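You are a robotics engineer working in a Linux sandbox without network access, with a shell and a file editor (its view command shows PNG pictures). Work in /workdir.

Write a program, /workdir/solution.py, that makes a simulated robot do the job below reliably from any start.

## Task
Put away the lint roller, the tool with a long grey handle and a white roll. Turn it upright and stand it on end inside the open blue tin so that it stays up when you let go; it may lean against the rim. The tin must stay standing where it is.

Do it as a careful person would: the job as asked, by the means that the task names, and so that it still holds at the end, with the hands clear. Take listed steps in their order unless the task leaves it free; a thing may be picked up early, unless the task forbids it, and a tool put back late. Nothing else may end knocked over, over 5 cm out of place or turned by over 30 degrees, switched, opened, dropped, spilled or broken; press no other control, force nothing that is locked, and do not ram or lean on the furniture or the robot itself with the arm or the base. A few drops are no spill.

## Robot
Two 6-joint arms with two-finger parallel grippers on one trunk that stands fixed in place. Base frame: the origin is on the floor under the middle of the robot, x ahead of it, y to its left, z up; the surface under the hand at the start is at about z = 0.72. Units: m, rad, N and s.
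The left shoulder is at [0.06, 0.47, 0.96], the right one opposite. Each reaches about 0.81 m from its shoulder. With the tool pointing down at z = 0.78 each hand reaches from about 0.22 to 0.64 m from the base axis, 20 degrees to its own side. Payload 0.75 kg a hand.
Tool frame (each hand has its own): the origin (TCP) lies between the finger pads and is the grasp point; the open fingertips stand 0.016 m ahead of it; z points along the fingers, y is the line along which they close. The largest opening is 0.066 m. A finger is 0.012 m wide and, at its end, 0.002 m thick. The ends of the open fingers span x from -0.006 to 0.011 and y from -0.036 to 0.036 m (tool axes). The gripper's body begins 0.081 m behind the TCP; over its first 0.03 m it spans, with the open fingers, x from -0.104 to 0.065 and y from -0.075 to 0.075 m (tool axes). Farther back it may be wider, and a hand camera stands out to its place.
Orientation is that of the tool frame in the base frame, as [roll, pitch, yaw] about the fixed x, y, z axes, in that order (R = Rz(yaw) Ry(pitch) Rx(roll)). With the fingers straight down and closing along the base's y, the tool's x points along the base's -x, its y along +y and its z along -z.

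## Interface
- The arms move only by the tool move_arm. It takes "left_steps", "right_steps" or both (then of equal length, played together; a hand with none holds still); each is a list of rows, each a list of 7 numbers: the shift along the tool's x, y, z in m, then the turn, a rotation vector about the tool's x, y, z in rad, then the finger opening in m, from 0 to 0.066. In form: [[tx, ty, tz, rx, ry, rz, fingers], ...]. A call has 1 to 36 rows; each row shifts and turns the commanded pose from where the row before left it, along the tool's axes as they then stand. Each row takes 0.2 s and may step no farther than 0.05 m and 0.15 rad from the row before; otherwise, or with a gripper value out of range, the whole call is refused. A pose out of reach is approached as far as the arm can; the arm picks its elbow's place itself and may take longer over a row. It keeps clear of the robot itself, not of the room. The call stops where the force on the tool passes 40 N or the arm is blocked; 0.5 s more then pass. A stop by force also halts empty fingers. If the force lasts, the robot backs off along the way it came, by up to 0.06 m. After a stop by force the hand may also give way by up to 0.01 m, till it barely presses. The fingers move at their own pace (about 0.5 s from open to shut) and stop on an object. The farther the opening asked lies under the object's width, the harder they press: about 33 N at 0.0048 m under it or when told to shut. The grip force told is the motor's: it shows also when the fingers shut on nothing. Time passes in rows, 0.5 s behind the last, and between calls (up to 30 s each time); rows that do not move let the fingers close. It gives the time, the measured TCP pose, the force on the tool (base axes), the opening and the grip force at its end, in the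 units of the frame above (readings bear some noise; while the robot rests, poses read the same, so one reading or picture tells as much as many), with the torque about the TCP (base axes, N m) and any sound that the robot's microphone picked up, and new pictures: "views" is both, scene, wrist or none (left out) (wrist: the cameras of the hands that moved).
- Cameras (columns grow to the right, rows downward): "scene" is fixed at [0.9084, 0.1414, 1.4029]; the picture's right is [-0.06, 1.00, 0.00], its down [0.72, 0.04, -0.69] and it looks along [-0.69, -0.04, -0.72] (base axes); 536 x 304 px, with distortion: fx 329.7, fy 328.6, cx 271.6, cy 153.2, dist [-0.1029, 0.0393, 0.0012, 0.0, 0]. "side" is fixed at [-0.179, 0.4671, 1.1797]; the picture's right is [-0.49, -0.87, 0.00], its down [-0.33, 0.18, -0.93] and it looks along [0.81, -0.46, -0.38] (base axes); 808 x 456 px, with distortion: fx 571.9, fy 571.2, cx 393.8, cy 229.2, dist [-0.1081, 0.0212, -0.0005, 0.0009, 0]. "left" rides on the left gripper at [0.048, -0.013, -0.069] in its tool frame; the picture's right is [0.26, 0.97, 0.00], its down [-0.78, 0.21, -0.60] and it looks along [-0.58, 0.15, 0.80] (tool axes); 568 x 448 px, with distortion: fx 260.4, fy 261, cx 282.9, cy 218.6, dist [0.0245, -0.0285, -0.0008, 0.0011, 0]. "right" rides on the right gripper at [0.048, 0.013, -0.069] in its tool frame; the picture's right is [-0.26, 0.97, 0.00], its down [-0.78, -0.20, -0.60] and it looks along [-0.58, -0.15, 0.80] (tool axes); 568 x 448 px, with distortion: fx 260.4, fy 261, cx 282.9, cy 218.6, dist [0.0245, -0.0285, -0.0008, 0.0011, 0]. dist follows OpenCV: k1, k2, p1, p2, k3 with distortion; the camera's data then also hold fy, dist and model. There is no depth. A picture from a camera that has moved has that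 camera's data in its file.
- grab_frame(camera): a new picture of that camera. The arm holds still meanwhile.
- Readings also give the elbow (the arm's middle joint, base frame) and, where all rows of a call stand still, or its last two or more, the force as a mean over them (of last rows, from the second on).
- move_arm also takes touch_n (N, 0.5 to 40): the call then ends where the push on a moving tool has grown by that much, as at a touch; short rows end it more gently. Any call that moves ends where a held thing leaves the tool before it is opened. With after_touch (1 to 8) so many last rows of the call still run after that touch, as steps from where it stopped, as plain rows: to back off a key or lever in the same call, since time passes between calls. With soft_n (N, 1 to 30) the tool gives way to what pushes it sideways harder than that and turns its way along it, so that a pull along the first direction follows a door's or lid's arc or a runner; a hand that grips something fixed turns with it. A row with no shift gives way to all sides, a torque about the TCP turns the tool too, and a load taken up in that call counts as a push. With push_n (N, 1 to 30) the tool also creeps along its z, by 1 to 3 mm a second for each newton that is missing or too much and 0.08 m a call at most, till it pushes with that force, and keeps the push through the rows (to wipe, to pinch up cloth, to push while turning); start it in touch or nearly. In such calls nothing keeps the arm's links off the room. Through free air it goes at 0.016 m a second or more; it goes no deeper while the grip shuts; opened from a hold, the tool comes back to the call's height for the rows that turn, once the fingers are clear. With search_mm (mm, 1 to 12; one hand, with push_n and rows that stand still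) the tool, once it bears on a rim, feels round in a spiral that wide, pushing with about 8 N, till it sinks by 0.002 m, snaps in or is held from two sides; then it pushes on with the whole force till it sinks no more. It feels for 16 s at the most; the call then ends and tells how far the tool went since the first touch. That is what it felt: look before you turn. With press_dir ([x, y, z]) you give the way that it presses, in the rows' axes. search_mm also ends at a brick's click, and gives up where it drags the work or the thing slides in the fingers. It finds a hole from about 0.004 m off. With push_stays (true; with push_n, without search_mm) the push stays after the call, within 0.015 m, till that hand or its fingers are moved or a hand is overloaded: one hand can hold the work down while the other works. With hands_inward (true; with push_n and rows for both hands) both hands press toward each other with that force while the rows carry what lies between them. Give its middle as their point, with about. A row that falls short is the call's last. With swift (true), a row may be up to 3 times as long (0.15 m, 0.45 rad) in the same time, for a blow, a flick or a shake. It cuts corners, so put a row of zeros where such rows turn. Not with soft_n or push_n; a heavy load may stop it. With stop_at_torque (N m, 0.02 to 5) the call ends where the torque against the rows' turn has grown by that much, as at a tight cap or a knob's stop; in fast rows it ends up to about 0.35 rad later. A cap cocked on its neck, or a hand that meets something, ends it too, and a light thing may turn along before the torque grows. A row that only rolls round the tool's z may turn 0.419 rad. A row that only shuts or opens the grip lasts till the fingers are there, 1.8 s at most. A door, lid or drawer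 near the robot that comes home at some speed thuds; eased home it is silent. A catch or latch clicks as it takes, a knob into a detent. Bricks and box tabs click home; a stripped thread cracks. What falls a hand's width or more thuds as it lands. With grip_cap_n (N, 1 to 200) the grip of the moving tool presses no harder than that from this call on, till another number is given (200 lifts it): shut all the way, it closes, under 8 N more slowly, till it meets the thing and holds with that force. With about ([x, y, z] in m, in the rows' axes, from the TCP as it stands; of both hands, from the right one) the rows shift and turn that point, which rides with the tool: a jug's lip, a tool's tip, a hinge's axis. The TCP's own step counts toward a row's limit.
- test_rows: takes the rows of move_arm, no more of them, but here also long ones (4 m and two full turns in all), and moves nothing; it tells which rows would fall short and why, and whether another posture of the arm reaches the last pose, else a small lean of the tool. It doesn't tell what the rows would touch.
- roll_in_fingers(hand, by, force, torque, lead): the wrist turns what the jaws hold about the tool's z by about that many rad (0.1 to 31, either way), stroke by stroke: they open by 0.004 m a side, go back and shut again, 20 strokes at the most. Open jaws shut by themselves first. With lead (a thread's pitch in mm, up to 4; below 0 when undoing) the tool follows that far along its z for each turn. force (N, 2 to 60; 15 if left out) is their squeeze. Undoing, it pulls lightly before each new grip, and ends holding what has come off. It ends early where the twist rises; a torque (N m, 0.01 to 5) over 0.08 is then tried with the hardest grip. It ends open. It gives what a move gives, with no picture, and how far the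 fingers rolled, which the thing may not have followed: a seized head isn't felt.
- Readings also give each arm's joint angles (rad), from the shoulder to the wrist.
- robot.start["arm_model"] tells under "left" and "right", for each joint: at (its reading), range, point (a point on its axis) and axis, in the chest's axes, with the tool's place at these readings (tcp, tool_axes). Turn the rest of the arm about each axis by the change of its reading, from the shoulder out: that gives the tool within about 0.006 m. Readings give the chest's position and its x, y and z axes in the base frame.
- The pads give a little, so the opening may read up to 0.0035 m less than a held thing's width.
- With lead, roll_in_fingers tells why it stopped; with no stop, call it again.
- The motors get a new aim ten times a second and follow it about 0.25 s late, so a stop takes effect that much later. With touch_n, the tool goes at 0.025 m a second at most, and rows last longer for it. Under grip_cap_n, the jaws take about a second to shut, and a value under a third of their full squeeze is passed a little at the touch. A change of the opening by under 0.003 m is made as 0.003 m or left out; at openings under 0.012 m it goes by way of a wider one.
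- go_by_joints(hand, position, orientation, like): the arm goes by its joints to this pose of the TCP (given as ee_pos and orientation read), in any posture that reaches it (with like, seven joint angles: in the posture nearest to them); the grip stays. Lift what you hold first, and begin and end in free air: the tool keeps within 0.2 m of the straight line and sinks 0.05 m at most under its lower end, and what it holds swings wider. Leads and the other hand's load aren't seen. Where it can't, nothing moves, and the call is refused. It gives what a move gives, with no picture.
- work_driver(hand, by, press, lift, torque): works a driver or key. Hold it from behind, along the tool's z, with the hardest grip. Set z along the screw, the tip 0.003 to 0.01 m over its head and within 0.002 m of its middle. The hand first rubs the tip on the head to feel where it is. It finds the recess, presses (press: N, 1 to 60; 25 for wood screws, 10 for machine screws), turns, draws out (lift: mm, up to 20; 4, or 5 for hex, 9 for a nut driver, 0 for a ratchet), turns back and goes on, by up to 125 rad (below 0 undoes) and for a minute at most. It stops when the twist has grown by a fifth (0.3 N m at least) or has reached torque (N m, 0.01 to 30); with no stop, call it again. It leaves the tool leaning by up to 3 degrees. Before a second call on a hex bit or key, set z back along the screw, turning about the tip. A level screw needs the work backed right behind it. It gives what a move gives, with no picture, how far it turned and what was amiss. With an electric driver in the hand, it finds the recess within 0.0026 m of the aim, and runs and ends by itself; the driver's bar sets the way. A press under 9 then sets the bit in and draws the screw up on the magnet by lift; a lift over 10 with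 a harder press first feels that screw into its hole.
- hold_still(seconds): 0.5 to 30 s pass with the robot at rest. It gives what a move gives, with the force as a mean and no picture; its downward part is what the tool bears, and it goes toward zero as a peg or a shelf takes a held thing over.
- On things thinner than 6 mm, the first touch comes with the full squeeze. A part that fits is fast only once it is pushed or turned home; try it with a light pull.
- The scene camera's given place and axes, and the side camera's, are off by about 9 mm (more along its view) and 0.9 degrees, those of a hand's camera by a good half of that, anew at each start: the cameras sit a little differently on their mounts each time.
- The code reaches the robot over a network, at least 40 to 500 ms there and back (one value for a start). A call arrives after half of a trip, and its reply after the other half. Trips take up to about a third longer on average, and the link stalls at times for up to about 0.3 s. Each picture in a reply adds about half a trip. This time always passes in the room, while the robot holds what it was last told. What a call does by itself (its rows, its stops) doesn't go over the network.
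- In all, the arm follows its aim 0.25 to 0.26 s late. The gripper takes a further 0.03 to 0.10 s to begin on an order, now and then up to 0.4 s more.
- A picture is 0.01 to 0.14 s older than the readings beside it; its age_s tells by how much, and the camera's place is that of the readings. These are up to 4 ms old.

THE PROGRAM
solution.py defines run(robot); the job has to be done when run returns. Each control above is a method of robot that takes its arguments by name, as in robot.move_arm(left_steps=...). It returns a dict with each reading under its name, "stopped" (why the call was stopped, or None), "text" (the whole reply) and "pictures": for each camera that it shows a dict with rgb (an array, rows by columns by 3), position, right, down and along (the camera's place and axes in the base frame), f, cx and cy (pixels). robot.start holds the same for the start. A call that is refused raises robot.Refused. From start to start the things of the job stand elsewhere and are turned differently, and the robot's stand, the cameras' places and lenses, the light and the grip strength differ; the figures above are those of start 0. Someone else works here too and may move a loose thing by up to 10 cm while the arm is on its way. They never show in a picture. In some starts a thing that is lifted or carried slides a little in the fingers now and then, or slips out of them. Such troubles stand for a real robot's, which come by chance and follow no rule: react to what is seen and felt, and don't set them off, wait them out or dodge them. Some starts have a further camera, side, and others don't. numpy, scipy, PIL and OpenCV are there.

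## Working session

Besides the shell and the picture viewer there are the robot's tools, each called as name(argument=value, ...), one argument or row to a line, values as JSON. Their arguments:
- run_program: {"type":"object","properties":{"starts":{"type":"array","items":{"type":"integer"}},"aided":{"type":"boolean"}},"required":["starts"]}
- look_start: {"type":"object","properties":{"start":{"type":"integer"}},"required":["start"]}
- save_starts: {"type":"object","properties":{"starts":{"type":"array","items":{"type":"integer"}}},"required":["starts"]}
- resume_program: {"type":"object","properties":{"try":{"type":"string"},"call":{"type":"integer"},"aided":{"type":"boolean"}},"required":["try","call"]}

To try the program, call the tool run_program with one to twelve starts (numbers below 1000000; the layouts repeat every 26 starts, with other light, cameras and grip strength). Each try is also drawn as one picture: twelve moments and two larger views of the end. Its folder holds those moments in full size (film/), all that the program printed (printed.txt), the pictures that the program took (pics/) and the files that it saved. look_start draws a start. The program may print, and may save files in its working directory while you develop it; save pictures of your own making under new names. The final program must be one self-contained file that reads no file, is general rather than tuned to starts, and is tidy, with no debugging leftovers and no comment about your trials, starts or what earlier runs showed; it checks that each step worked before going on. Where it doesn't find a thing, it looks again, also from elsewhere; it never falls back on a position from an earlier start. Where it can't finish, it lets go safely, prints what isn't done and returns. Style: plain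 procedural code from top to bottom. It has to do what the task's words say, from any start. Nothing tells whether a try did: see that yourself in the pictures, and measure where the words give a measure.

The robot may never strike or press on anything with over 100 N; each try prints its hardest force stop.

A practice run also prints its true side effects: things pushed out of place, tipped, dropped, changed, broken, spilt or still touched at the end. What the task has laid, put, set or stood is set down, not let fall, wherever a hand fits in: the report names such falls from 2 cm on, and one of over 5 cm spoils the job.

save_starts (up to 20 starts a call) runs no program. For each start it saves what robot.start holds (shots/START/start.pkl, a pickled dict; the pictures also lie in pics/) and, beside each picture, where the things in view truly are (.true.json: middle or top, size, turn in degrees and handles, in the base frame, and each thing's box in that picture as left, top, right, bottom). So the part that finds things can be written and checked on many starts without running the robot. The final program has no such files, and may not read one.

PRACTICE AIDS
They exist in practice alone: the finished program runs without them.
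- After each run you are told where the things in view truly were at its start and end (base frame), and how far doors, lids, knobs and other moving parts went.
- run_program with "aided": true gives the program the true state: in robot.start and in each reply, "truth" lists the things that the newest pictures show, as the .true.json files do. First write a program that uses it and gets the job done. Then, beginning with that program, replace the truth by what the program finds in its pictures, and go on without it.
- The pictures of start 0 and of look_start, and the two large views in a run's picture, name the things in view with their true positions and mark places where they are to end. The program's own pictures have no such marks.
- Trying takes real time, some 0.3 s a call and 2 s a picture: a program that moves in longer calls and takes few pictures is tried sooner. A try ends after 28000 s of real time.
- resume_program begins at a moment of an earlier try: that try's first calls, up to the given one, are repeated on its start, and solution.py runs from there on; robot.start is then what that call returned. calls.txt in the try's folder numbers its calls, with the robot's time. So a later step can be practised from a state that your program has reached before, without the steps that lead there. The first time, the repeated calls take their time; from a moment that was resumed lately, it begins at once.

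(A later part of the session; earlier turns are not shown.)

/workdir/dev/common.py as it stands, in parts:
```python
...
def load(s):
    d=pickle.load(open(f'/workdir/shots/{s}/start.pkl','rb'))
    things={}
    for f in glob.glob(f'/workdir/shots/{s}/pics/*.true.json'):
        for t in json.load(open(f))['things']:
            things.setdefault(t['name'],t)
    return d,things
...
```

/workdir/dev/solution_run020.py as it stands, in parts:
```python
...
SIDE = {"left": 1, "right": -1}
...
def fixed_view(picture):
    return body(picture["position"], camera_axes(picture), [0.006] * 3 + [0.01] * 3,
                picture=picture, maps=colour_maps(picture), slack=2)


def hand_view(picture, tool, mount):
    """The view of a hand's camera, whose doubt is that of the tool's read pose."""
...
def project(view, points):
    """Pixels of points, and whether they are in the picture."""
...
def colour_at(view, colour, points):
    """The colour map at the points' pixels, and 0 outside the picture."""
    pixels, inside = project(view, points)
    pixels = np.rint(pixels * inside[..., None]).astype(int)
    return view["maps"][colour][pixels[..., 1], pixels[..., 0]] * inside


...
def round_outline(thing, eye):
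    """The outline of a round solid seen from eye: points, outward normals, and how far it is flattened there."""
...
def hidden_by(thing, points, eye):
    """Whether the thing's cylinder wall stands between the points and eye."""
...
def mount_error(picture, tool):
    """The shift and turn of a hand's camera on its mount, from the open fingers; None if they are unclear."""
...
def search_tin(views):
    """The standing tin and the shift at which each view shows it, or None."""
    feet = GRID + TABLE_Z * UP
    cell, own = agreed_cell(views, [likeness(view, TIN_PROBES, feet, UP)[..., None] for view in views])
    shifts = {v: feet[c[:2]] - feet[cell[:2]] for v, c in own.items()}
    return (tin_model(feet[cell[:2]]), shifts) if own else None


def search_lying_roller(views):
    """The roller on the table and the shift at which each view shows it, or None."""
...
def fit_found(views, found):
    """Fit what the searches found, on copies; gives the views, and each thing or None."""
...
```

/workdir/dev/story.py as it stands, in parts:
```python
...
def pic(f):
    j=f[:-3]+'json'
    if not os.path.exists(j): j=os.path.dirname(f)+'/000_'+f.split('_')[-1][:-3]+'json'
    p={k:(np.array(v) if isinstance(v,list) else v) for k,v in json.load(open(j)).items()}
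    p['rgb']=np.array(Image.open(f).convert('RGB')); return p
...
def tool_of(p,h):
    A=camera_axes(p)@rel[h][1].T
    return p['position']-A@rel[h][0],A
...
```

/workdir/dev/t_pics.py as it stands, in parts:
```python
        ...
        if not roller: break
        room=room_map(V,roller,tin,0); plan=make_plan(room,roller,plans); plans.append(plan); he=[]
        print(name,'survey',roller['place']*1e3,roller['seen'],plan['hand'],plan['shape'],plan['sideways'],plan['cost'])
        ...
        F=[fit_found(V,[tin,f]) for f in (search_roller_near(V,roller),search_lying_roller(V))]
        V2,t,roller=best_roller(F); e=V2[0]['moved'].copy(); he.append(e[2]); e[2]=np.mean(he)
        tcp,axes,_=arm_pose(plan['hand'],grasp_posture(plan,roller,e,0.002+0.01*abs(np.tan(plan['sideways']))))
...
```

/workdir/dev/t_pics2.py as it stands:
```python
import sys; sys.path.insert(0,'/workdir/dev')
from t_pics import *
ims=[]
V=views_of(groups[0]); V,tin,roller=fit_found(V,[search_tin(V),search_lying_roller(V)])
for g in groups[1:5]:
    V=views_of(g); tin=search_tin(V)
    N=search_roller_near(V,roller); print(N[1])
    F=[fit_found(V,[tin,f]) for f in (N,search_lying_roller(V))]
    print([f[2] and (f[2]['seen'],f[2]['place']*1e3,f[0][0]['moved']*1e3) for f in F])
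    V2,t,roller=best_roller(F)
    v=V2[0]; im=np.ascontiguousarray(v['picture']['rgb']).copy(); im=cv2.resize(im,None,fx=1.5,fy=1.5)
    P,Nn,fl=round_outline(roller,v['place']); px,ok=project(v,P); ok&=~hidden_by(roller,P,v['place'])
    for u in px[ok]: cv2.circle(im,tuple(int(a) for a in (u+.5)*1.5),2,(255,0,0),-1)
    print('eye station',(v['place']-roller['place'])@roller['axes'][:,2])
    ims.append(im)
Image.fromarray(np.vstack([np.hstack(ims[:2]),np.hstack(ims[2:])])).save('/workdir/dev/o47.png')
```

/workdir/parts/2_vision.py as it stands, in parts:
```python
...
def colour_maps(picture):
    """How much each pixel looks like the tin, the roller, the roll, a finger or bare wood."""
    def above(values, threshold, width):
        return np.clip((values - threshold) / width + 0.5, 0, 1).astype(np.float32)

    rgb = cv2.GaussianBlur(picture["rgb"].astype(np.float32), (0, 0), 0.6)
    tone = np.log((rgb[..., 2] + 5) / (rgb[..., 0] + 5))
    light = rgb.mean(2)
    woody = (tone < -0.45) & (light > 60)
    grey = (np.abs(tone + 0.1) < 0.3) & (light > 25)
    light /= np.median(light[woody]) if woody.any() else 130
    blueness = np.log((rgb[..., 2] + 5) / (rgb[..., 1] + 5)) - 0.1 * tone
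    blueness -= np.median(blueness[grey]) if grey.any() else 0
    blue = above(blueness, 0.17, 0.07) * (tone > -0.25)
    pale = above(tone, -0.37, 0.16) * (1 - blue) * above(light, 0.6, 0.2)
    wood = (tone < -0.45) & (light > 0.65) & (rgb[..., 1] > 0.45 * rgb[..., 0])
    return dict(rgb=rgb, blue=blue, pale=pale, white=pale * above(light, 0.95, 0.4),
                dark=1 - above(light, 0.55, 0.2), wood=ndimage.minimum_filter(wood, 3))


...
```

View /workdir/runs/024_start88/film.png

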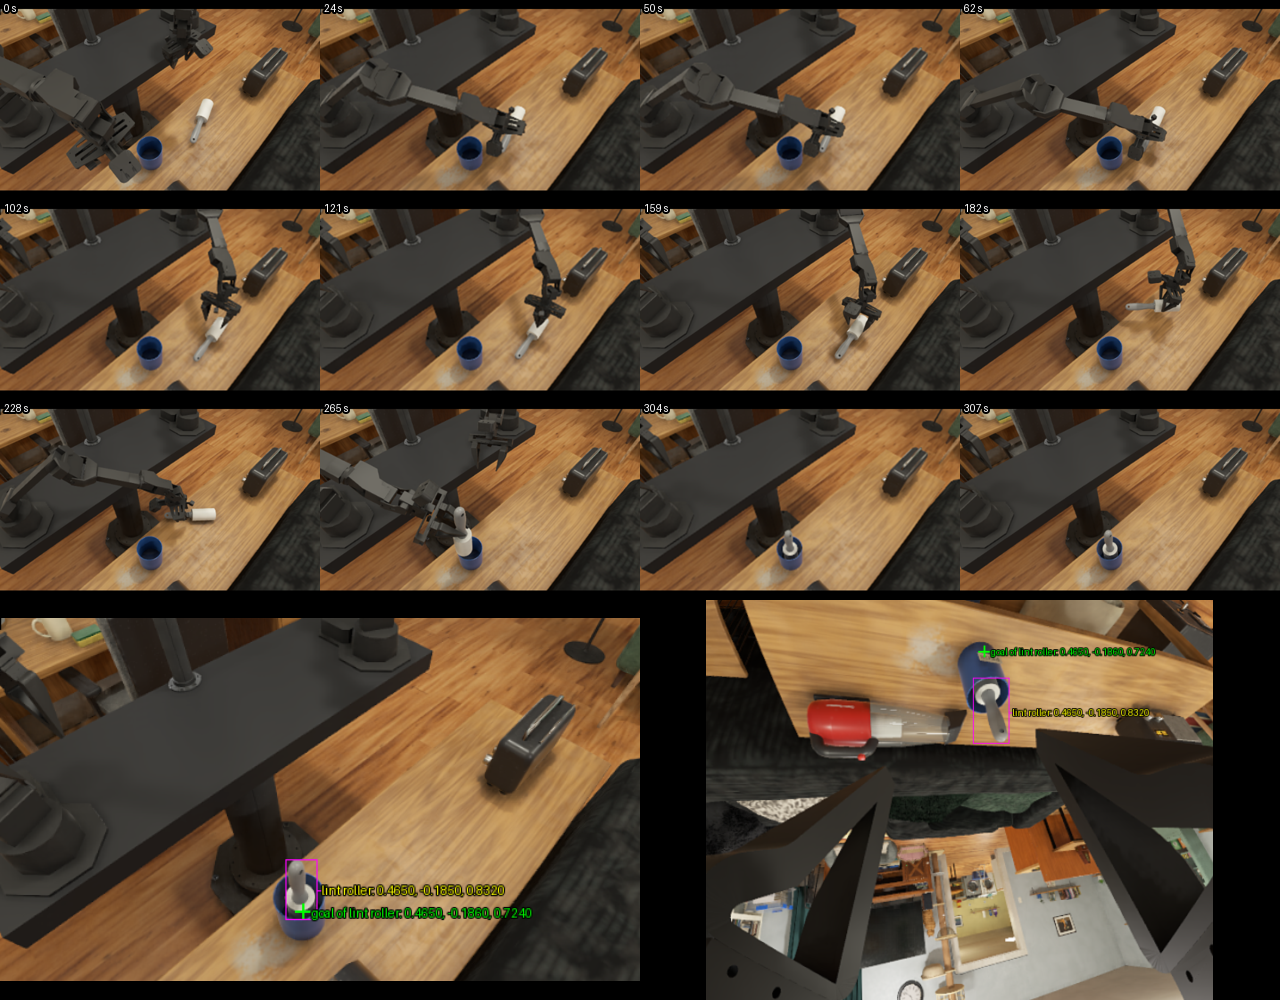

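```bash
cd /workdir && python dev/story.py runs/024_start{64,67,69,70,71,88}
```

```text
== runs/024_start64
   
   005 survey tin [ 0.62  -0.087] roller [0.585 0.236] -148
   013_l 020_l 025_l 034_r 043_r 050_r 
   065 survey tin [ 0.619 -0.085] roller [0.508 0.071] 50
   074_r 081_r 086_r 096_l 107_l 112_l 117_l 122_l 127_l 
   137 survey tin [ 0.612 -0.085] roller not lying 
== runs/024_start67
   
   005 survey tin [ 0.434 -0.108] roller [0.465 0.121] -7
   013_l 
   022 survey tin [ 0.433 -0.108] roller [0.515 0.116] -8
   031_l 038_l 043_l 052_r 062_r 067_r 073_r 078_r 083_r 
   094 survey tin [ 0.432 -0.11 ] roller not lying 
== runs/024_start69
   
   008 survey tin [ 0.424 -0.02 ] roller [0.573 0.364] -169
   016_l 023_l 028_l 039_r 049_r 054_r 060_r 066_r 072_r 077_r 
   088 survey tin [ 0.419 -0.017] roller not lying 
== runs/024_start70
   
   005 survey tin [ 0.4   -0.045] roller [0.391 0.205] 48
   013_l 
   022 survey tin [ 0.401 -0.046] roller [0.409 0.272] 47
   030_l 037_l 042_l 051_r 060_r 065_r 071_r 076_r 082_r 
   093 survey tin [ 0.405 -0.045] roller not lying 
== runs/024_start71
   
   005 survey tin [ 0.526 -0.022] roller [0.432 0.097] -7
   013_l 020_l 025_l 
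   034 survey tin [ 0.526 -0.022] roller [0.432 0.098] -7
   042_l 049_l 054_l 063_r 072_r 077_r 082_r 087_r 092_r 
   103 survey tin [ 0.528 -0.017] roller not lying 
== runs/024_start88
   
   005 survey tin [ 0.468 -0.192] roller [0.499 0.074] 111
   014_r 
   023 survey tin [ 0.468 -0.191] roller [0.497 0.014] 109
   032_r 039_r 044_r 
   061 survey tin [ 0.467 -0.191] roller [0.581 0.033] 97
   069_l 074_l 079_l 
   096 survey tin [ 0.468 -0.192] roller [0.58  0.044] 98
   104_l 109_l 114_l 123_r 129_r 134_r 
   147 survey tin [ 0.47 -0.19] roller [0.452 0.064] 48
   156_r 162_r 167_r 175_l 184_l 189_l 194_l 199_l 204_l 
   214 survey tin [ 0.467 -0.191] roller not lying 
```

```bash
cd /workdir && sed -i 's/^        V2,t,roller=best_roller(F); e=/        print("     ",[f[2] and (f[2]["seen"],f[2]["place"]*1e3) for f in F])\n        V2,t,roller=best_roller(F); e=/; s/plan=make_plan(room,roller,plans)/plan=make_plan(room,roller,[p for p in plans if displacement(roller,p["roller"])<.025])/' dev/t_pics.py; python dev/t_pics.py runs/024_start71 47 2>&1 | cut -c1-200; python dev/t_pics.py runs/024_start88 47 2>&1 | cut -c1-200; sed -n 36,90p runs/024_start88/calls.txt | tr '\n' ';'; python dev/t_pics2.py runs/024_start71 47 >/dev/null
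```

```text
left [-6.8  2.8 -1.3  0.  -0.1 -0.1]
right [-2.3 -4.8  1.4  0.1 -0.   0. ]
005_left.png survey [541.6  82.7 745.4] [102. 119. 125. 118.] left (0.132, np.float64(0.4537856055185257), 1) 0.0 1.2094251748801166
      [(array([ 82., 125., 113.]), array([544.5,  87.8, 746. ])), (array([ 82., 125., 113.]), array([544.5,  87.8, 745.8]))]
013_left.png tcp [409.9  99.  807. ] end [544.5  87.8 746. ] [ 82. 125. 113.] tin [531.  -17.4 719.7] err [-4.7 -1.2 -1.3 -0.5  0.1 -1.8] miss [-21.2  -7.5  59.1] j [-53.8  33.3  96.3  32.5  36.4 110.
      [(array([ 83., 121.,  99.]), array([543.5,  87.8, 745.6])), (array([ 83., 122.,  99.]), array([543.4,  87.7, 745.2]))]
020_left.png tcp [419.1 105.  773.7] end [543.5  87.8 745.6] [ 83. 121.  99.] tin [530.4 -17.2 719.9] err [-5.1 -0.8 -0.2 -0.1  0.6 -1.8] miss [-15.2  -1.1  25.5] j [-52.9  37.9  95.8  36.8  33.5 104.
      [(array([ 25., 108., 104.]), array([534.9,  89.1, 744.8])), (array([ 25., 109., 101.]), array([534.9,  89. , 744.5]))]
025_left.png tcp [417.6 108.1 743. ] end [534.9  89.1 744.8] [ 25. 108. 104.] tin [522.1 -16.4 719.8] err [ 2.1 -1.8 -0.   0.1  1.1 -1.4] miss [-14.4   1.9  -8.3] j [-52.8  41.7  96.1  40.8  30.5  99.
034_left.png survey [541.4  83.  745.3] [100. 117. 125. 118.] left (0.132, np.float64(0.13962634015954636), 1) 0.0 2.639857352624001
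      [(array([ 66., 124., 115.]), array([543.9,  87.7, 745.8])), (array([ 66., 125., 115.]), array([543.9,  87.7, 745.7]))]
042_left.png tcp [407.   99.1 806.2] end [543.9  87.7 745.8] [ 66. 124. 115.] tin [530.5 -17.6 719.6] err [-3.8 -1.3 -0.4 -0.6 -0.4 -1.4] miss [-1.4 -7.5 62.3] j [-48.9  37.9  83.4   6.4  53.1 135.5] 
      [(array([ 71., 105., 102.]), array([542.2,  87.7, 745.5])), (array([ 71., 105., 102.]), array([542.2,  87.6, 745.2]))]
049_left.png tcp [412.2 107.3 769.6] end [542.2  87.7 745.5] [ 71. 105. 102.] tin [529.1 -17.4 719.9] err [-4.2 -0.8  0.3 -0.1  0.3 -1.4] miss [-2.6  0.8 25.5] j [-47.9  42.2  83.4   6.7  50.2 134.2] 
      [(array([ 64.,  96., 100.]), array([542.8,  88.2, 745.5])), (array([ 64.,  95., 100.]), array([542.9,  88.2, 745.3]))]
054_left.png tcp [416.1 105.9 745.4] end [542.8  88.2 745.5] [ 64.  96. 100.] tin [529.4 -17.2 719.7] err [-3.6 -1.   0.6 -0.  -0.2 -0.8] miss [-3.3  0.3  1.1] j [-47.9  44.7  84.2   8.   45.  132.6] 
left [ 3.8 -3.2 -1.1 -0.   0.   0.1]
right [ 2.2 -1.6 -5.4  0.1 -0.  -0. ]
005_left.png survey [457.7 173.2 744.2] [120. 132. 128. 124.] right (0.18, np.float64(0.4537856055185257), 1) 0.3490658503988659 10.160016079679616
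      [(array([56., 55., 49.]), array([451.1, 136.2, 744.4])), (array([ 98.,  66., 119.]), array([454.8, 117.5, 744.7]))]
014_right.png tcp [504.9  -3.8 807.3] end [454.8 117.5 744.7] [ 98.  66. 119.] tin [ 462.7 -191.3  719.7] err [-0.  -7.1 -0.4  1.7  1.3 -0.4] miss [-61.2 -26.   26.2] j [41.  53.5 58.9 25.7 43.3 90.2]
023_left.png survey [458.5 114.5 745.2] [121. 113. 132. 124.] right (0.132, np.float64(0.4537856055185257), 1) 0.17453292519943295 5.281916239257704
      [(array([ 95.,  77., 120.]), array([455.2, 117. , 744.5])), (array([ 95.,  77., 120.]), array([455.2, 117. , 744.4]))]
032_right.png tcp [493.6 -13.9 807.4] end [455.2 117.  744.5] [ 95.  77. 120.] tin [ 463.8 -191.2  719.8] err [ 0.4 -6.8 -0.1  1.6  1.2 -0.2] miss [-16.6  -1.7  58.4] j [40.1 55.4 53.3 25.1 55.1 96.7]
      [(array([ 85.,  65., 109.]), array([454.5, 118.3, 745.6])), (array([ 85.,  65., 106.]), array([454.7, 118.2, 745.7]))]
039_right.png tcp [498.2  -1.4 775.3] end [454.5 118.3 745.6] [ 85.  65. 109.] tin [ 462.5 -189.8  719.9] err [ 0.6 -6.8  0.5  2.4  1.1 -0.2] miss [-11.1  -4.3  24.6] j [41.4 61.6 46.9 22.3 54.6 98.3]
      [(array([ 79.,  74., 104.]), array([452.7, 117.1, 744.6])), (array([ 78.,  74., 101.]), array([452.5, 117.1, 744.3]))]
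044_right.png tcp [501.2   0.4 752.2] end [452.7 117.1 744.6] [ 79.  74. 104.] tin [ 461.2 -191.6  719.4] err [ 1.6 -6.   2.4  1.4  0.6  0.9] miss [-3.2 -4.1  2.4] j [41.4 64.7 45.4 22.6 52.7 97.6] to
061_left.png survey [565.3 138.8 744.6] [123. 128. 126. 101.] left (0.07, np.float64(-0.3490658503988659), -1) 0.17453292519943295 13.83898978125881
      [(array([ 92., 115.,  93.]), array([563.5, 140. , 745.6])), (array([ 92., 115.,  94.]), array([563.5, 140. , 745.6]))]
069_left.png tcp [562.9  71.8 810.4] end [563.5 140.  745.6] [ 92. 115.  93.] tin [ 463.5 -193.3  719.9] err [ 0.6 -3.5 -1.7  2.2  0.3 -2. ] miss [-26.4   1.7  53. ] j [ -35.7   55.6   51.   -10.9   5
      [(array([ 86., 119.,  92.]), array([563.5, 139.8, 745.3])), (array([ 86., 119.,  91.]), array([563.4, 139.6, 745. ]))]
074_left.png tcp [566.5  77.2 774.3] end [563.5 139.8 745.3] [ 86. 119.  92.] tin [ 464.4 -193.1  719.9] err [ 0.5 -3.4 -2.4  2.2  0.3 -1.8] miss [-7.9 -0.6 21.1] j [ -35.    58.    53.8  -12.6   46.3
      [(array([ 82., 119.,  90.]), array([563.3, 140.4, 745. ])), (array([ 82., 120.,  90.]), array([563. , 140.4, 744. ]))]
079_left.png tcp [572.2  76.9 752.6] end [563.3 140.4 745. ] [ 82. 119.  90.] tin [ 463.8 -192.4  720. ] err [ 0.1 -2.9 -2.9  2.   0.2 -1.9] miss [-0.4  0.9 -0.2] j [ -34.6   61.2   52.1  -13.4   44.3
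096_left.png survey [563.  149.7 744.8] [123. 127. 124. 102.] left (0.07, np.float64(-0.3490658503988659), 1) 0.17453292519943295 13.646187224788115
      [(array([ 79., 117.,  96.]), array([560.9, 151.7, 746.5])), (array([ 79., 117.,  96.]), array([560.9, 151.8, 746.4]))]
104_left.png tcp [562.8  75.9 813.2] end [560.9 151.7 746.5] [ 79. 117.  96.] tin [ 463.6 -192.3  720. ] err [ 1.2 -4.  -3.6  1.8  0.2 -2.3] miss [27.6 -3.3 50.7] j [-35.6  54.4  52.8 -10.4  51.6  53.
      [(array([ 74., 113.,  89.]), array([561. , 151.9, 746.7])), (array([ 73., 113.,  88.]), array([561. , 151.4, 746.1]))]
109_left.png tcp [563.8  83.7 777.7] end [561.  151.9 746.7] [ 74. 113.  89.] tin [ 464.1 -192.2  719.9] err [ 1.4 -4.2 -2.8  1.9  0.2 -2.1] miss [ 8.1  0.8 20.5] j [-34.8  56.5  56.1 -12.1  46.1  54.
      [(array([ 73., 115.,  82.]), array([559.9, 151.7, 745. ])), (array([ 73., 109.,  82.]), array([560.4, 150.8, 744.9]))]
114_left.png tcp [569.8  83.8 758.9] end [559.9 151.7 745. ] [ 73. 115.  82.] tin [ 462.6 -191.9  719.9] err [-0.1 -1.4 -2.9  0.8  0.1 -1.8] miss [-0.7 -1.7  3.9] j [-34.4  59.3  54.5 -12.5  44.4  54.
147_left.png survey [523.3 142.4 745.8] [131. 120. 124. 119.] right (0.132, np.float64(0.4537856055185257), 1) 0.0 1.4782019719011743
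      [(array([ 98.,  94., 118.]), array([520.7, 146.2, 747.4])), (array([ 98.,  94., 118.]), array([520.8, 146.1, 747.1]))]
156_right.png tcp [435.9  49.1 812.1] end [520.7 146.2 747.4] [ 98.  94. 118.] tin [ 464.3 -189.7  719.7] err [ 0.8 -6.8 -2.9 -1.4 -0.9 -1.9] miss [-29.1  -6.7  59.1] j [  55.1   51.6   59.7   -5.    
      [(array([ 83.,  89., 117.]), array([519.5, 146.9, 748.1])), (array([ 83.,  85., 100.]), array([520.6, 146.3, 749.4]))]
162_right.png tcp [427.5  54.3 769.9] end [519.5 146.9 748.1] [ 83.  89. 117.] tin [ 462.9 -188.8  719.8] err [ 3.  -6.9 -1.2 -1.  -0.  -1.9] miss [-10.3  -1.8  21.5] j [  55.3   55.7   60.3   -1.9   
      [(array([ 72.,  86., 109.]), array([519.1, 147.3, 748.7])), (array([ 71.,  86., 106.]), array([519.1, 146.6, 747.5]))]
167_right.png tcp [426.   55.2 747. ] end [519.1 147.3 748.7] [ 72.  86. 109.] tin [ 462.3 -188.3  719.9] err [ 3.6 -7.1 -0.4 -0.6  0.6 -2. ] miss [ 0.2 -1.9  1.5] j [  55.9   58.1   60.2   -4.2   35.
36 61.9 s grab_frame;37 62.2 s grab_frame;38 62.4 s grab_frame;39 64.7 s move_arm;40 65.9 s move_arm;41 67.6 s move_arm;42 71.1 s move_arm;43 73.0 s move_arm;44 78.7 s move_arm;45 82.0 s move_arm;46 83.4 s move_arm;47 89.5 s move_arm;48 90.7 s hold_still;49 90.8 s grab_frame;50 91.1 s grab_frame;51 91.4 s grab_frame;52 91.6 s grab_frame;53 101.9 s move_arm;54 103.0 s move_arm;55 104.2 s hold_still;56 104.3 s grab_frame;57 104.6 s grab_frame;58 104.8 s grab_frame;59 107.5 s move_arm;60 108.6 s hold_still;61 108.8 s grab_frame;62 109.0 s grab_frame;63 109.3 s grab_frame;64 111.5 s move_arm;65 112.6 s hold_still;66 112.8 s grab_frame;67 113.1 s grab_frame;68 113.3 s grab_frame;69 115.3 s move_arm;70 116.4 s move_arm;71 118.0 s move_arm;72 121.3 s move_arm;73 123.2 s move_arm;74 128.1 s move_arm;75 130.9 s move_arm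;76 132.6 s move_arm;77 133.8 s move_arm;78 140.1 s move_arm;79 141.2 s hold_still;80 141.4 s grab_frame;81 141.7 s grab_frame;82 141.9 s grab_frame;83 142.2 s grab_frame;84 152.0 s move_arm;85 153.0 s move_arm;86 154.2 s hold_still;87 154.4 s grab_frame;88 154.6 s grab_frame;89 154.8 s grab_frame;90 157.4 s move_arm;
```

View /workdir/dev/o47.png

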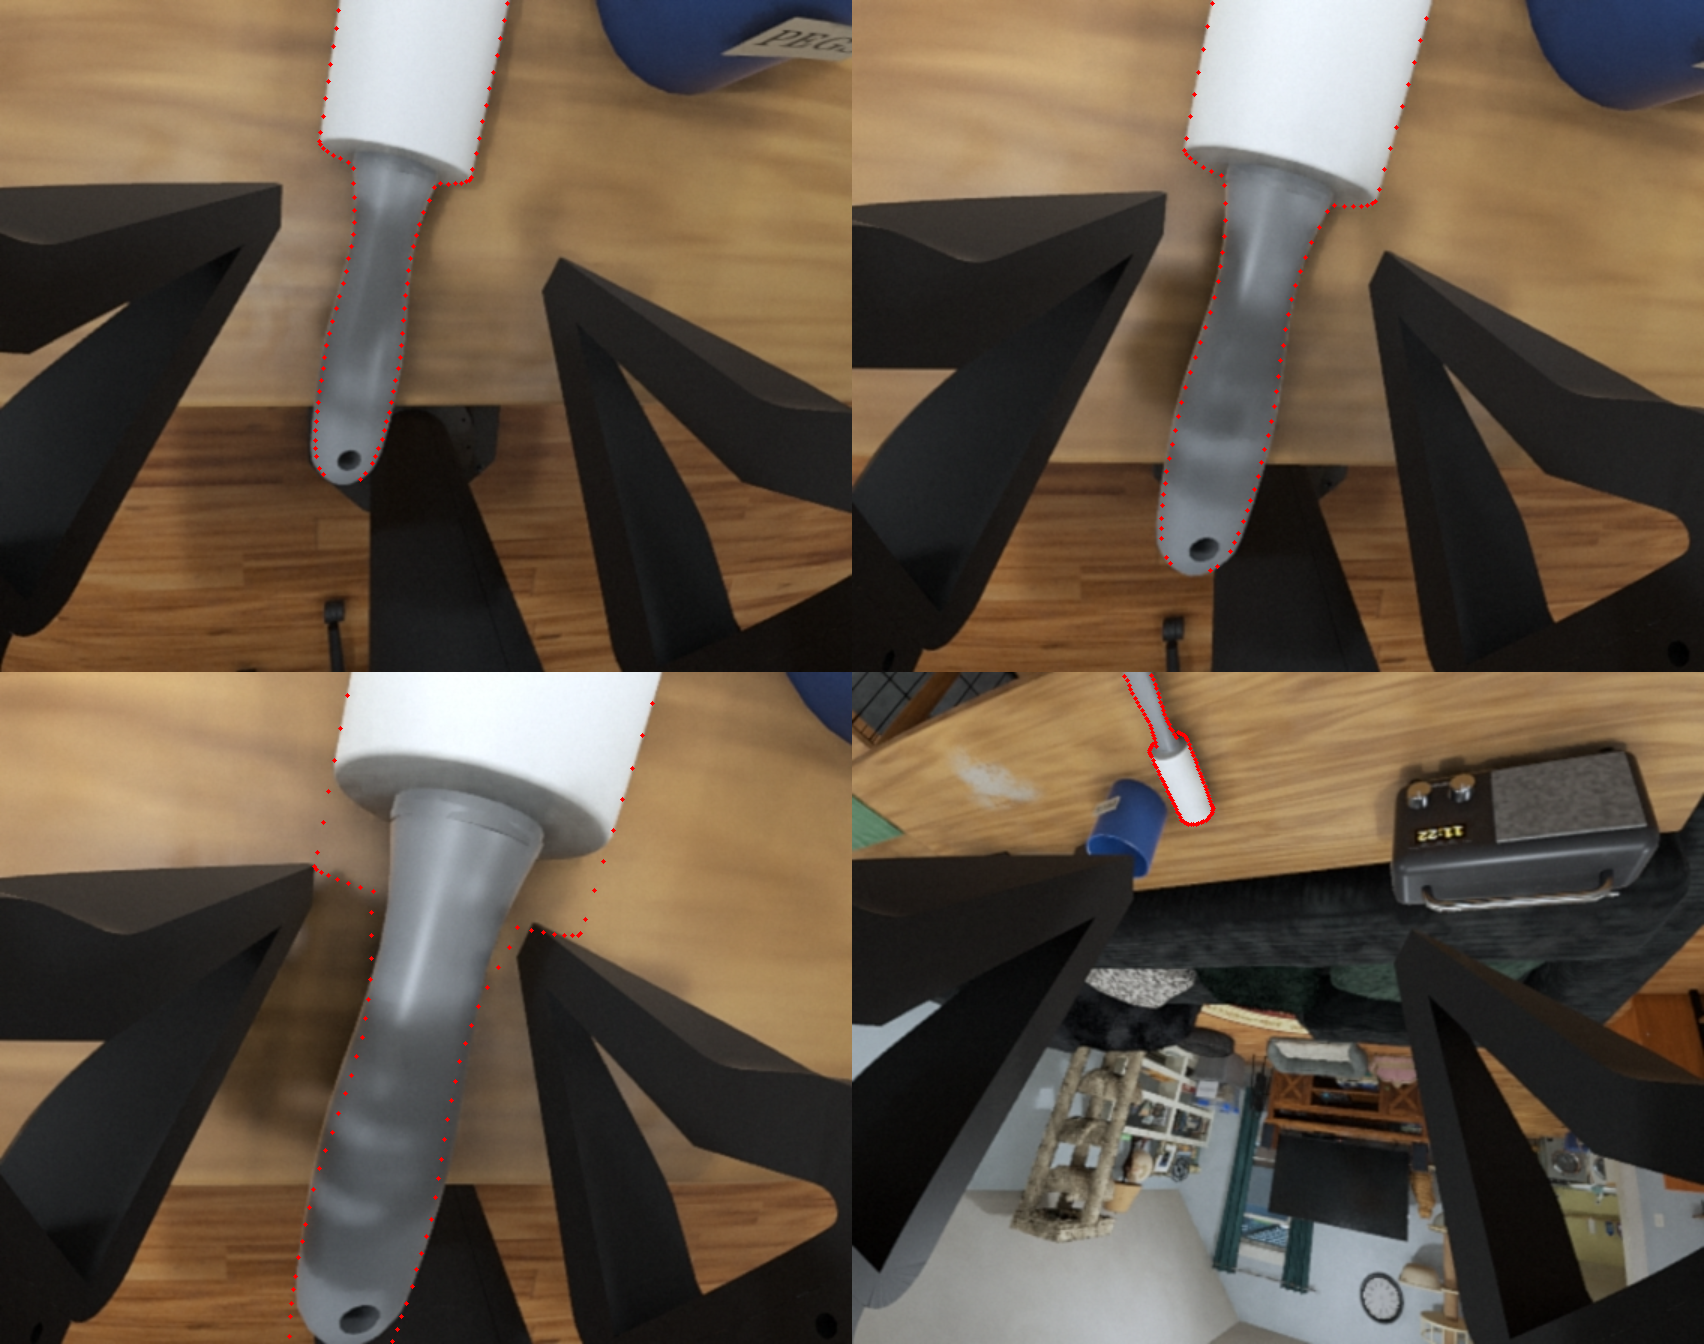

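```bash
cd /workdir && cat > dev/t_tone.py <<'EOF'
import sys; sys.path.insert(0,'/workdir/dev'); dirs=sys.argv[1:]; sys.argv=sys.argv[:1]
from story import *
out=[]
for d in dirs:
    groups=[];g=[]
    fs=sorted(glob.glob(d+'/pics/*.png'))[4:]
    last='side' if any('side' in f for f in fs) else 'scene'
    for f in fs:
        g.append(f)
        if last in f: groups.append(g); g=[]
    mount={}
    for h in SIDE:
        p=pic(f'{d}/pics/000_{h}.png'); m=mount_error(p,tool_of(p,h)); mount[h]=np.zeros(6) if m is None else m
    for gi in (2,):
        g=groups[gi]; V=[]; C=[]
        for f in g:
            c=f.split('_')[-1][:-4]; p=pic(f); C.append(c)
            V.append(hand_view(p,tool_of(p,c),mount[c]) if c in SIDE else fixed_view(p))
        V,tin,r=fit_found(V,[search_tin(V),search_lying_roller(V)])
        if not r: continue
        for v,c,seen in zip(V,C,r['seen']):
            if seen<55: continue
            rgb=v['maps']['rgb']; tone=np.log((rgb[...,2]+5)/(rgb[...,0]+5)); light=rgb.mean(2)
            woody=(tone<-.45)&(light>60); grey=(np.abs(tone+.1)<.3)&(light>25); L=np.median(light[woody])
            v['maps']['tone']=tone; v['maps']['light']=light/L
            P,N,fl=round_outline(r,v['place']); ok=project(v,P)[1]&(np.abs(N@r['axes'][:,2])<.4)&~hidden_by(r,P+.008*N,v['place'])
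            ti=colour_at(v,'tone',(P-.005*N)[ok]); li=colour_at(v,'light',(P-.005*N)[ok]); to=colour_at(v,'tone',(P+.009*N)[ok]); lo=colour_at(v,'light',(P+.009*N)[ok])
            if (li>.6).sum()<10 or (lo>.6).sum()<10: continue
            bright=grey&(light>L)
            out.append((d.split('/')[-1],c,len(g),np.median(tone[grey]),np.median(tone[bright]),np.median(tone[woody]),np.percentile(ti[li>.6],15),np.percentile(to[lo>.6],85)))
pickle.dump(out,open('/tmp/tone_%s.pkl'%dirs[0].split('/')[-1],'wb'))
EOF
(python dev/t_tone.py runs/024_start* runs/016_start* runs/013_start* &  python dev/t_tone.py runs/020_start* runs/019_start* runs/011_start* ; wait); python - <<'EOF'
import pickle,glob,numpy as np
R=sum([pickle.load(open(f,'rb')) for f in glob.glob('/tmp/tone_*.pkl')],[])
np.set_printoptions(precision=2,suppress=True)
for name,sel in (('hand',lambda r:r[1] in('left','right')),('fixed',lambda r:r[1] in('scene','side'))):
    S=[r for r in R if sel(r)]; A=np.array([r[3:] for r in S]); print(name,len(A))
    print(' grey,bright,wood,inside15,outside85 pct 0/5/50/95/100\n',np.percentile(A,[0,5,50,95,100],axis=0).T)
    for k,n in enumerate(('grey','bright','wood')): print('  rel',n,'inside',np.percentile(A[:,3]-A[:,k],[0,5,50]),'outside',np.percentile(A[:,4]-A[:,k],[50,95,100]))
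    for r in sorted(S,key=lambda r:-r[7])[:7]: print('  ',r[:3],np.array(r[3:]))
EOF
```

```text
hand 89
 grey,bright,wood,inside15,outside85 pct 0/5/50/95/100
 [[-0.29 -0.24 -0.16 -0.07 -0.02]
 [-0.23 -0.18 -0.09 -0.02  0.05]
 [-0.9  -0.82 -0.73 -0.64 -0.6 ]
 [-0.39 -0.3  -0.15 -0.05  0.04]
 [-0.86 -0.78 -0.59 -0.42 -0.31]]
  rel grey inside [-0.21 -0.18  0.01] outside [-0.43 -0.29 -0.24]
  rel bright inside [-0.26 -0.22 -0.05] outside [-0.51 -0.35 -0.29]
  rel wood inside [0.37 0.43 0.58] outside [0.12 0.29 0.33]
   ('020_start58', 'right', 4) [-0.07 -0.02 -0.64 -0.27 -0.31]
   ('020_start62', 'right', 3) [-0.12 -0.04 -0.66 -0.09 -0.39]
   ('019_start2023', 'right', 3) [-0.13 -0.07 -0.71 -0.29 -0.41]
   ('013_start1027', 'right', 4) [-0.16 -0.12 -0.71 -0.22 -0.41]
   ('013_start1010', 'right', 4) [-0.12 -0.07 -0.74 -0.19 -0.42]
   ('024_start71', 'left', 3) [-0.02  0.05 -0.6   0.04 -0.42]
   ('011_start34', 'right', 4) [-0.14 -0.09 -0.74 -0.27 -0.44]
fixed 125
 grey,bright,wood,inside15,outside85 pct 0/5/50/95/100
 [[-0.3  -0.21 -0.1  -0.02  0.11]
 [-0.31 -0.23 -0.12 -0.    0.11]
 [-0.96 -0.87 -0.78 -0.69 -0.63]
 [-0.49 -0.4  -0.19 -0.08 -0.02]
 [-0.84 -0.77 -0.65 -0.46 -0.07]]
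  rel grey inside [-0.32 -0.25 -0.09] outside [-0.54 -0.37 -0.03]
  rel bright inside [-0.34 -0.27 -0.08] outside [-0.53 -0.27 -0.06]
  rel wood inside [0.31 0.41 0.59] outside [0.14 0.29 0.64]
   ('011_start28', 'scene', 3) [-0.04 -0.01 -0.71 -0.13 -0.07]
   ('024_start73', 'scene', 3) [-0.12 -0.08 -0.74 -0.12 -0.36]
   ('024_start70', 'scene', 4) [-0.08 -0.21 -0.7  -0.15 -0.37]
   ('011_start23', 'scene', 3) [-0.05 -0.08 -0.75 -0.14 -0.39]
   ('011_start30', 'scene', 3) [-0.13 -0.08 -0.75 -0.13 -0.41]
   ('024_start69', 'side', 3) [-0.09 -0.21 -0.71 -0.18 -0.43]
   ('013_start1015', 'scene', 3) [ 0.   -0.18 -0.74 -0.04 -0.46]
```

```bash
cd /workdir && cp solution.py dev/solution_run024.py && python - <<'EOF'
import sys; sys.path.insert(0,'dev'); from sub import sub
sub('parts/2_vision.py',[('''    pale = above(tone, -0.37, 0.16) *''','''    # A cool colour cast makes glossy wood look pale.
    cast = max(np.median(tone[woody]) + 0.71, 0) if woody.any() else 0
    pale = above(tone - cast, -0.37, 0.16) *''')])
EOF
./mk.sh final; md5sum solution.py; python dev/t_pics.py runs/024_start71 47 2>&1 | grep -v "^  " | cut -c1-190;  python dev/t_pics.py runs/016_start47 47 2>&1 | grep -v "^  " | head -8| cut -c1-190
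cd dev; (python t_replay.py noside ../runs/013_start* ../runs/019_start20{02,03,04,05,06,07} > /tmp/a.txt 2>&1 & python t_replay.py noside ../runs/011_start* ../runs/019_start20{11,12,14,19,23,26} > /tmp/b.txt 2>&1; wait); cat /tmp/a.txt /tmp/b.txt
```

```text
9a7ebc44ba96047dc0f7d45e3714bcac  solution.py
left [-6.8  2.8 -1.3  0.  -0.1 -0.1]
right [-2.3 -4.8  1.4  0.1 -0.   0. ]
005_left.png survey [541.8  82.6 745.4] [103. 119. 125. 118.] left (0.132, np.float64(0.4537856055185257), 1) 0.0 1.206496839557812
013_left.png tcp [409.9  99.  807. ] end [544.6  87.8 746. ] [ 88. 125. 113.] tin [531.1 -17.4 719.7] err [-4.8 -1.2 -1.3 -0.5 -0.  -1.8] miss [-21.   -7.5  59.2] j [-53.8  33.3  96.3  32.5 
020_left.png tcp [419.1 105.  773.7] end [543.5  87.7 745.5] [ 86. 122.  99.] tin [530.5 -17.2 719.9] err [-5.1 -0.8 -0.1 -0.1  0.5 -1.8] miss [-15.1  -1.1  25.6] j [-52.9  37.9  95.8  36.8 
025_left.png tcp [417.6 108.1 743. ] end [544.2  88.  745.6] [ 62. 109. 102.] tin [530.9 -17.2 719.8] err [-5.  -0.9 -0.5  0.  -0.1 -1.2] miss [ 0.4  2.2 -1.1] j [-52.8  41.7  96.1  40.8  30
034_left.png survey [541.5  83.  745.3] [100. 117. 125. 118.] left (0.132, np.float64(0.13962634015954636), 1) 0.0 2.640654566660025
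042_left.png tcp [407.   99.1 806.2] end [544.   87.6 745.8] [ 75. 124. 115.] tin [530.6 -17.6 719.6] err [-3.8 -1.3 -0.5 -0.6 -0.5 -1.4] miss [-1.2 -7.5 62.2] j [-48.9  37.9  83.4   6.4  53
049_left.png tcp [412.2 107.3 769.6] end [542.1  87.7 745.6] [ 76. 106. 102.] tin [529.1 -17.4 719.9] err [-4.2 -0.8  0.3 -0.1  0.3 -1.4] miss [-2.6  0.9 25.5] j [-47.9  42.2  83.4   6.7  50
054_left.png tcp [416.1 105.9 745.4] end [542.8  88.2 745.5] [ 65.  96. 100.] tin [529.4 -17.3 719.7] err [-3.6 -0.9  0.5 -0.  -0.2 -0.8] miss [-3.3  0.3  1. ] j [-47.9  44.7  84.2   8.   45
left [-1.8  1.6  3.4 -0.1 -0.   0.2]
right [ 3.6 -3.5  3.4  0.1  0.1 -0.1]
005_left.png survey [662.8 157.7 745.2] [126. 125. 100. 101.] left (0.132, np.float64(0.2792526803190927), 1) 0.0 3.812027260532179
013_left.png tcp [539.1 205.8 807.9] end [664.2 157.3 746.4] [ 83.  99. 103.] tin [ 485.  -162.5  719.2] err [-2.2 -2.2 -1.  -1.  -0.3  1.5] miss [-15.1  -2.1  61.3] j [-29.7  39.2  81.7   3
020_left.png tcp [543.7 205.5 773. ] end [663.6 157.  747.1] [78. 86. 91.] tin [ 484.5 -162.7  719.3] err [-1.7 -1.6  0.1 -0.5 -0.5  1.6] miss [-10.9  -0.2  26.3] j [-29.5  43.7  80.9   3.6 
025_left.png tcp [542.  207.7 746.9] end [659.9 156.3 748.5] [63. 68. 77.] tin [ 483.9 -164.4  719.4] err [-4.4  0.3  0.2 -0.7 -1.7  1. ] miss [-1.4  1.9  1.8] j [-29.5  46.3  81.7   4.3  36
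030_left.png tcp [534.8 208.1 748.1] end [663.3 156.  748.4] [70. 86. 76.] tin [ 484.7 -163.   719.5] err [-1.2 -0.7  1.2 -0.4 -0.9  1.4] miss [ 4.6 -0.2  4.8] j [-29.6  44.5  85.8   3.8  32
035_left.png tcp [541.9 204.8 746.7] end [662.6 156.2 748.5] [66. 73. 75.] tin [ 484.4 -163.   719.5] err [-1.8 -0.7  0.8 -0.5 -1.4  1.4] miss [-2.7 -0.9  1.2] j [-29.5  46.7  81.1   3.   36
013_start1010 {'survey': 3, 'lying': 3, 'held': 4, 'heldU': 5, 'surveyU': 4}
013_start1015 {'survey': 2, 'lying': 2, 'held': 7, 'heldU': 5, 'surveyU': 1}
013_start1023 {'survey': 8, 'lying': 10, 'held': 7, 'heldU': 4, 'surveyU': 2}
013_start1024 #62 held FAIL [62.  6.] [29. 14.]
013_start1024 {'survey': 4, 'lying': 5, 'held': 7, 'heldU': 4, 'surveyU': 2}
013_start1026 #32 held [ -2.   4. -15.] [77. 71.] [ 74. 114.] [-0.9 -2.9  0.4 -1.3  0.1  1.3]
013_start1026 {'survey': 5, 'lying': 7, 'held': 15, 'heldU': 5, 'surveyU': 4}
013_start1027 {'survey': 5, 'lying': 5, 'held': 4, 'heldU': 5, 'surveyU': 2}
013_start1031 #122 survey FAIL None None
013_start1031 {'survey': 3, 'lying': 4, 'held': 11, 'heldU': 7}
013_start1033 {'survey': 4, 'lying': 5, 'held': 5, 'heldU': 6, 'surveyU': 2}
013_start1035 {'survey': 6, 'lying': 4, 'held': 4, 'heldU': 5, 'surveyU': 2}
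013_start1039 {'survey': 0, 'lying': 2, 'held': 3, 'heldU': 3, 'surveyU': 2}
013_start31 #21 lying [15. 15. -0.] [ 0. 82.] [62. 49.] [ 0.3 -2.7  1.4  1.5 -2.5 -0.6]
013_start31 {'survey': 2, 'lying': 15, 'held': 4, 'heldU': 3, 'surveyU': 2}
013_start36 {'survey': 5, 'lying': 10, 'held': 5, 'heldU': 3, 'surveyU': 2}
019_start2002 {'survey': 6, 'lying': 10, 'held': 5, 'heldU': 5, 'surveyU': 1}
019_start2003 #28 held FAIL [ 8. 80.] [  0. 102.]
019_start2003 {'survey': 5, 'lying': 6, 'heldU': 5, 'surveyU': 1}
019_start2004 {'survey': 2, 'lying': 2, 'held': 5, 'heldU': 3, 'surveyU': 2}
019_start2005 {'survey': 6, 'lying': 5, 'held': 5, 'heldU': 4, 'surveyU': 2}
019_start2006 {'survey': 5, 'lying': 7, 'held': 7, 'heldU': 4, 'surveyU': 2}
019_start2007 {'survey': 3, 'lying': 2, 'held': 2, 'heldU': 3, 'surveyU': 2}
011_start14 {'survey': 7, 'lying': 8, 'held': 7, 'heldU': 5, 'surveyU': 1}
011_start23 {'survey': 5, 'lying': 5, 'held': 5, 'heldU': 4, 'surveyU': 1}
011_start24 #46 held FAIL [83. 77.] [ 4. 84.]
011_start24 {'survey': 3, 'lying': 5, 'heldU': 4, 'surveyU': 3}
011_start26 #94 held FAIL [74. 75.] [ 4. 86.]
011_start26 {'survey': 3, 'lying': 4, 'held': 5, 'heldU': 7, 'surveyU': 3}
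011_start28 {'survey': 4, 'lying': 7, 'held': 6, 'heldU': 4, 'surveyU': 2}
011_start29 {'survey': 5, 'lying': 5, 'held': 10, 'heldU': 3, 'surveyU': 2}
011_start30 {'survey': 5, 'held': 6, 'heldU': 3, 'surveyU': 2}
011_start31 #7 survey FAIL None None
011_start31 #37 held FAIL [53. 81.] [ 7. 88.]
011_start31 #127 heldU [  1.  -0. -10.] [74. 75.] [47. 96.] [-2.3  0.9  7.6 -0.5 -0.2 -1.4]
011_start31 {'lying': 4, 'held': 3, 'survey': 4, 'heldU': 10, 'surveyU': 2}
011_start32 {'survey': 3, 'lying': 3, 'held': 5, 'heldU': 3, 'surveyU': 3}
011_start34 {'survey': 4, 'lying': 4, 'held': 5, 'heldU': 5, 'surveyU': 2}
011_start36 #105 heldU [ 7.  0. -2.] [76. 65.] [ 46. 103.] [-0.4 -1.5 -0.4  2.5 -0.8 -2. ]
011_start36 {'survey': 5, 'lying': 9, 'held': 4, 'heldU': 7, 'surveyU': 1}
011_start38 {'survey': 4, 'lying': 6, 'held': 6, 'heldU': 5, 'surveyU': 5}
019_start2011 {'survey': 5, 'lying': 10, 'held': 5, 'heldU': 5, 'surveyU': 1}
019_start2012 {'survey': 5, 'lying': 9, 'held': 9, 'heldU': 4, 'surveyU': 5}
019_start2014 #31 held [ 15.  -2. -13.] [77. 77.] [52. 57.] [ 1.9  0.7 -0.4 -2.5  0.2 -1.8]
019_start2014 #41 held FAIL [77. 46.] [ 0. 64.]
019_start2014 #45 held [ 28.  24. -47.] [77. 45.] [31. 30.] [-1.4  1.  -1.3 -1.5  0.6 -1.4]
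019_start2014 #81 held FAIL None [65. 97.]
019_start2014 #89 heldU [ 3. -8. -7.] [76. 28.] [73. 76.] [ 0.4  0.4 -1.9 -0.7  1.3  0.7]
019_start2014 #93 heldU [ 2. -7. -8.] [70. 19.] [ 79. 103.] [ 1.1 -0.7 -1.4 -0.6  1.4  0.4]
019_start2014 {'survey': 4, 'lying': 3, 'held': 47, 'heldU': 8, 'surveyU': 4}
019_start2019 {'survey': 4, 'lying': 7, 'held': 1, 'heldU': 3, 'surveyU': 2}
019_start2023 {'survey': 6, 'lying': 5, 'held': 4, 'heldU': 4, 'surveyU': 2}
019_start2026 #108 heldU [20. 18. -4.] [80. 84.] [41. 65.] [ 5.2 -2.2  1.1 -0.8  0.2 -1.8]
019_start2026 #112 heldU [ 7.  7. -3.] [76. 77.] [ 63. 112.] [ 5.3  2.4 -1.1 -0.5 -0.4 -2.4]
019_start2026 {'survey': 4, 'lying': 6, 'held': 4, 'heldU': 20, 'surveyU': 2}
```

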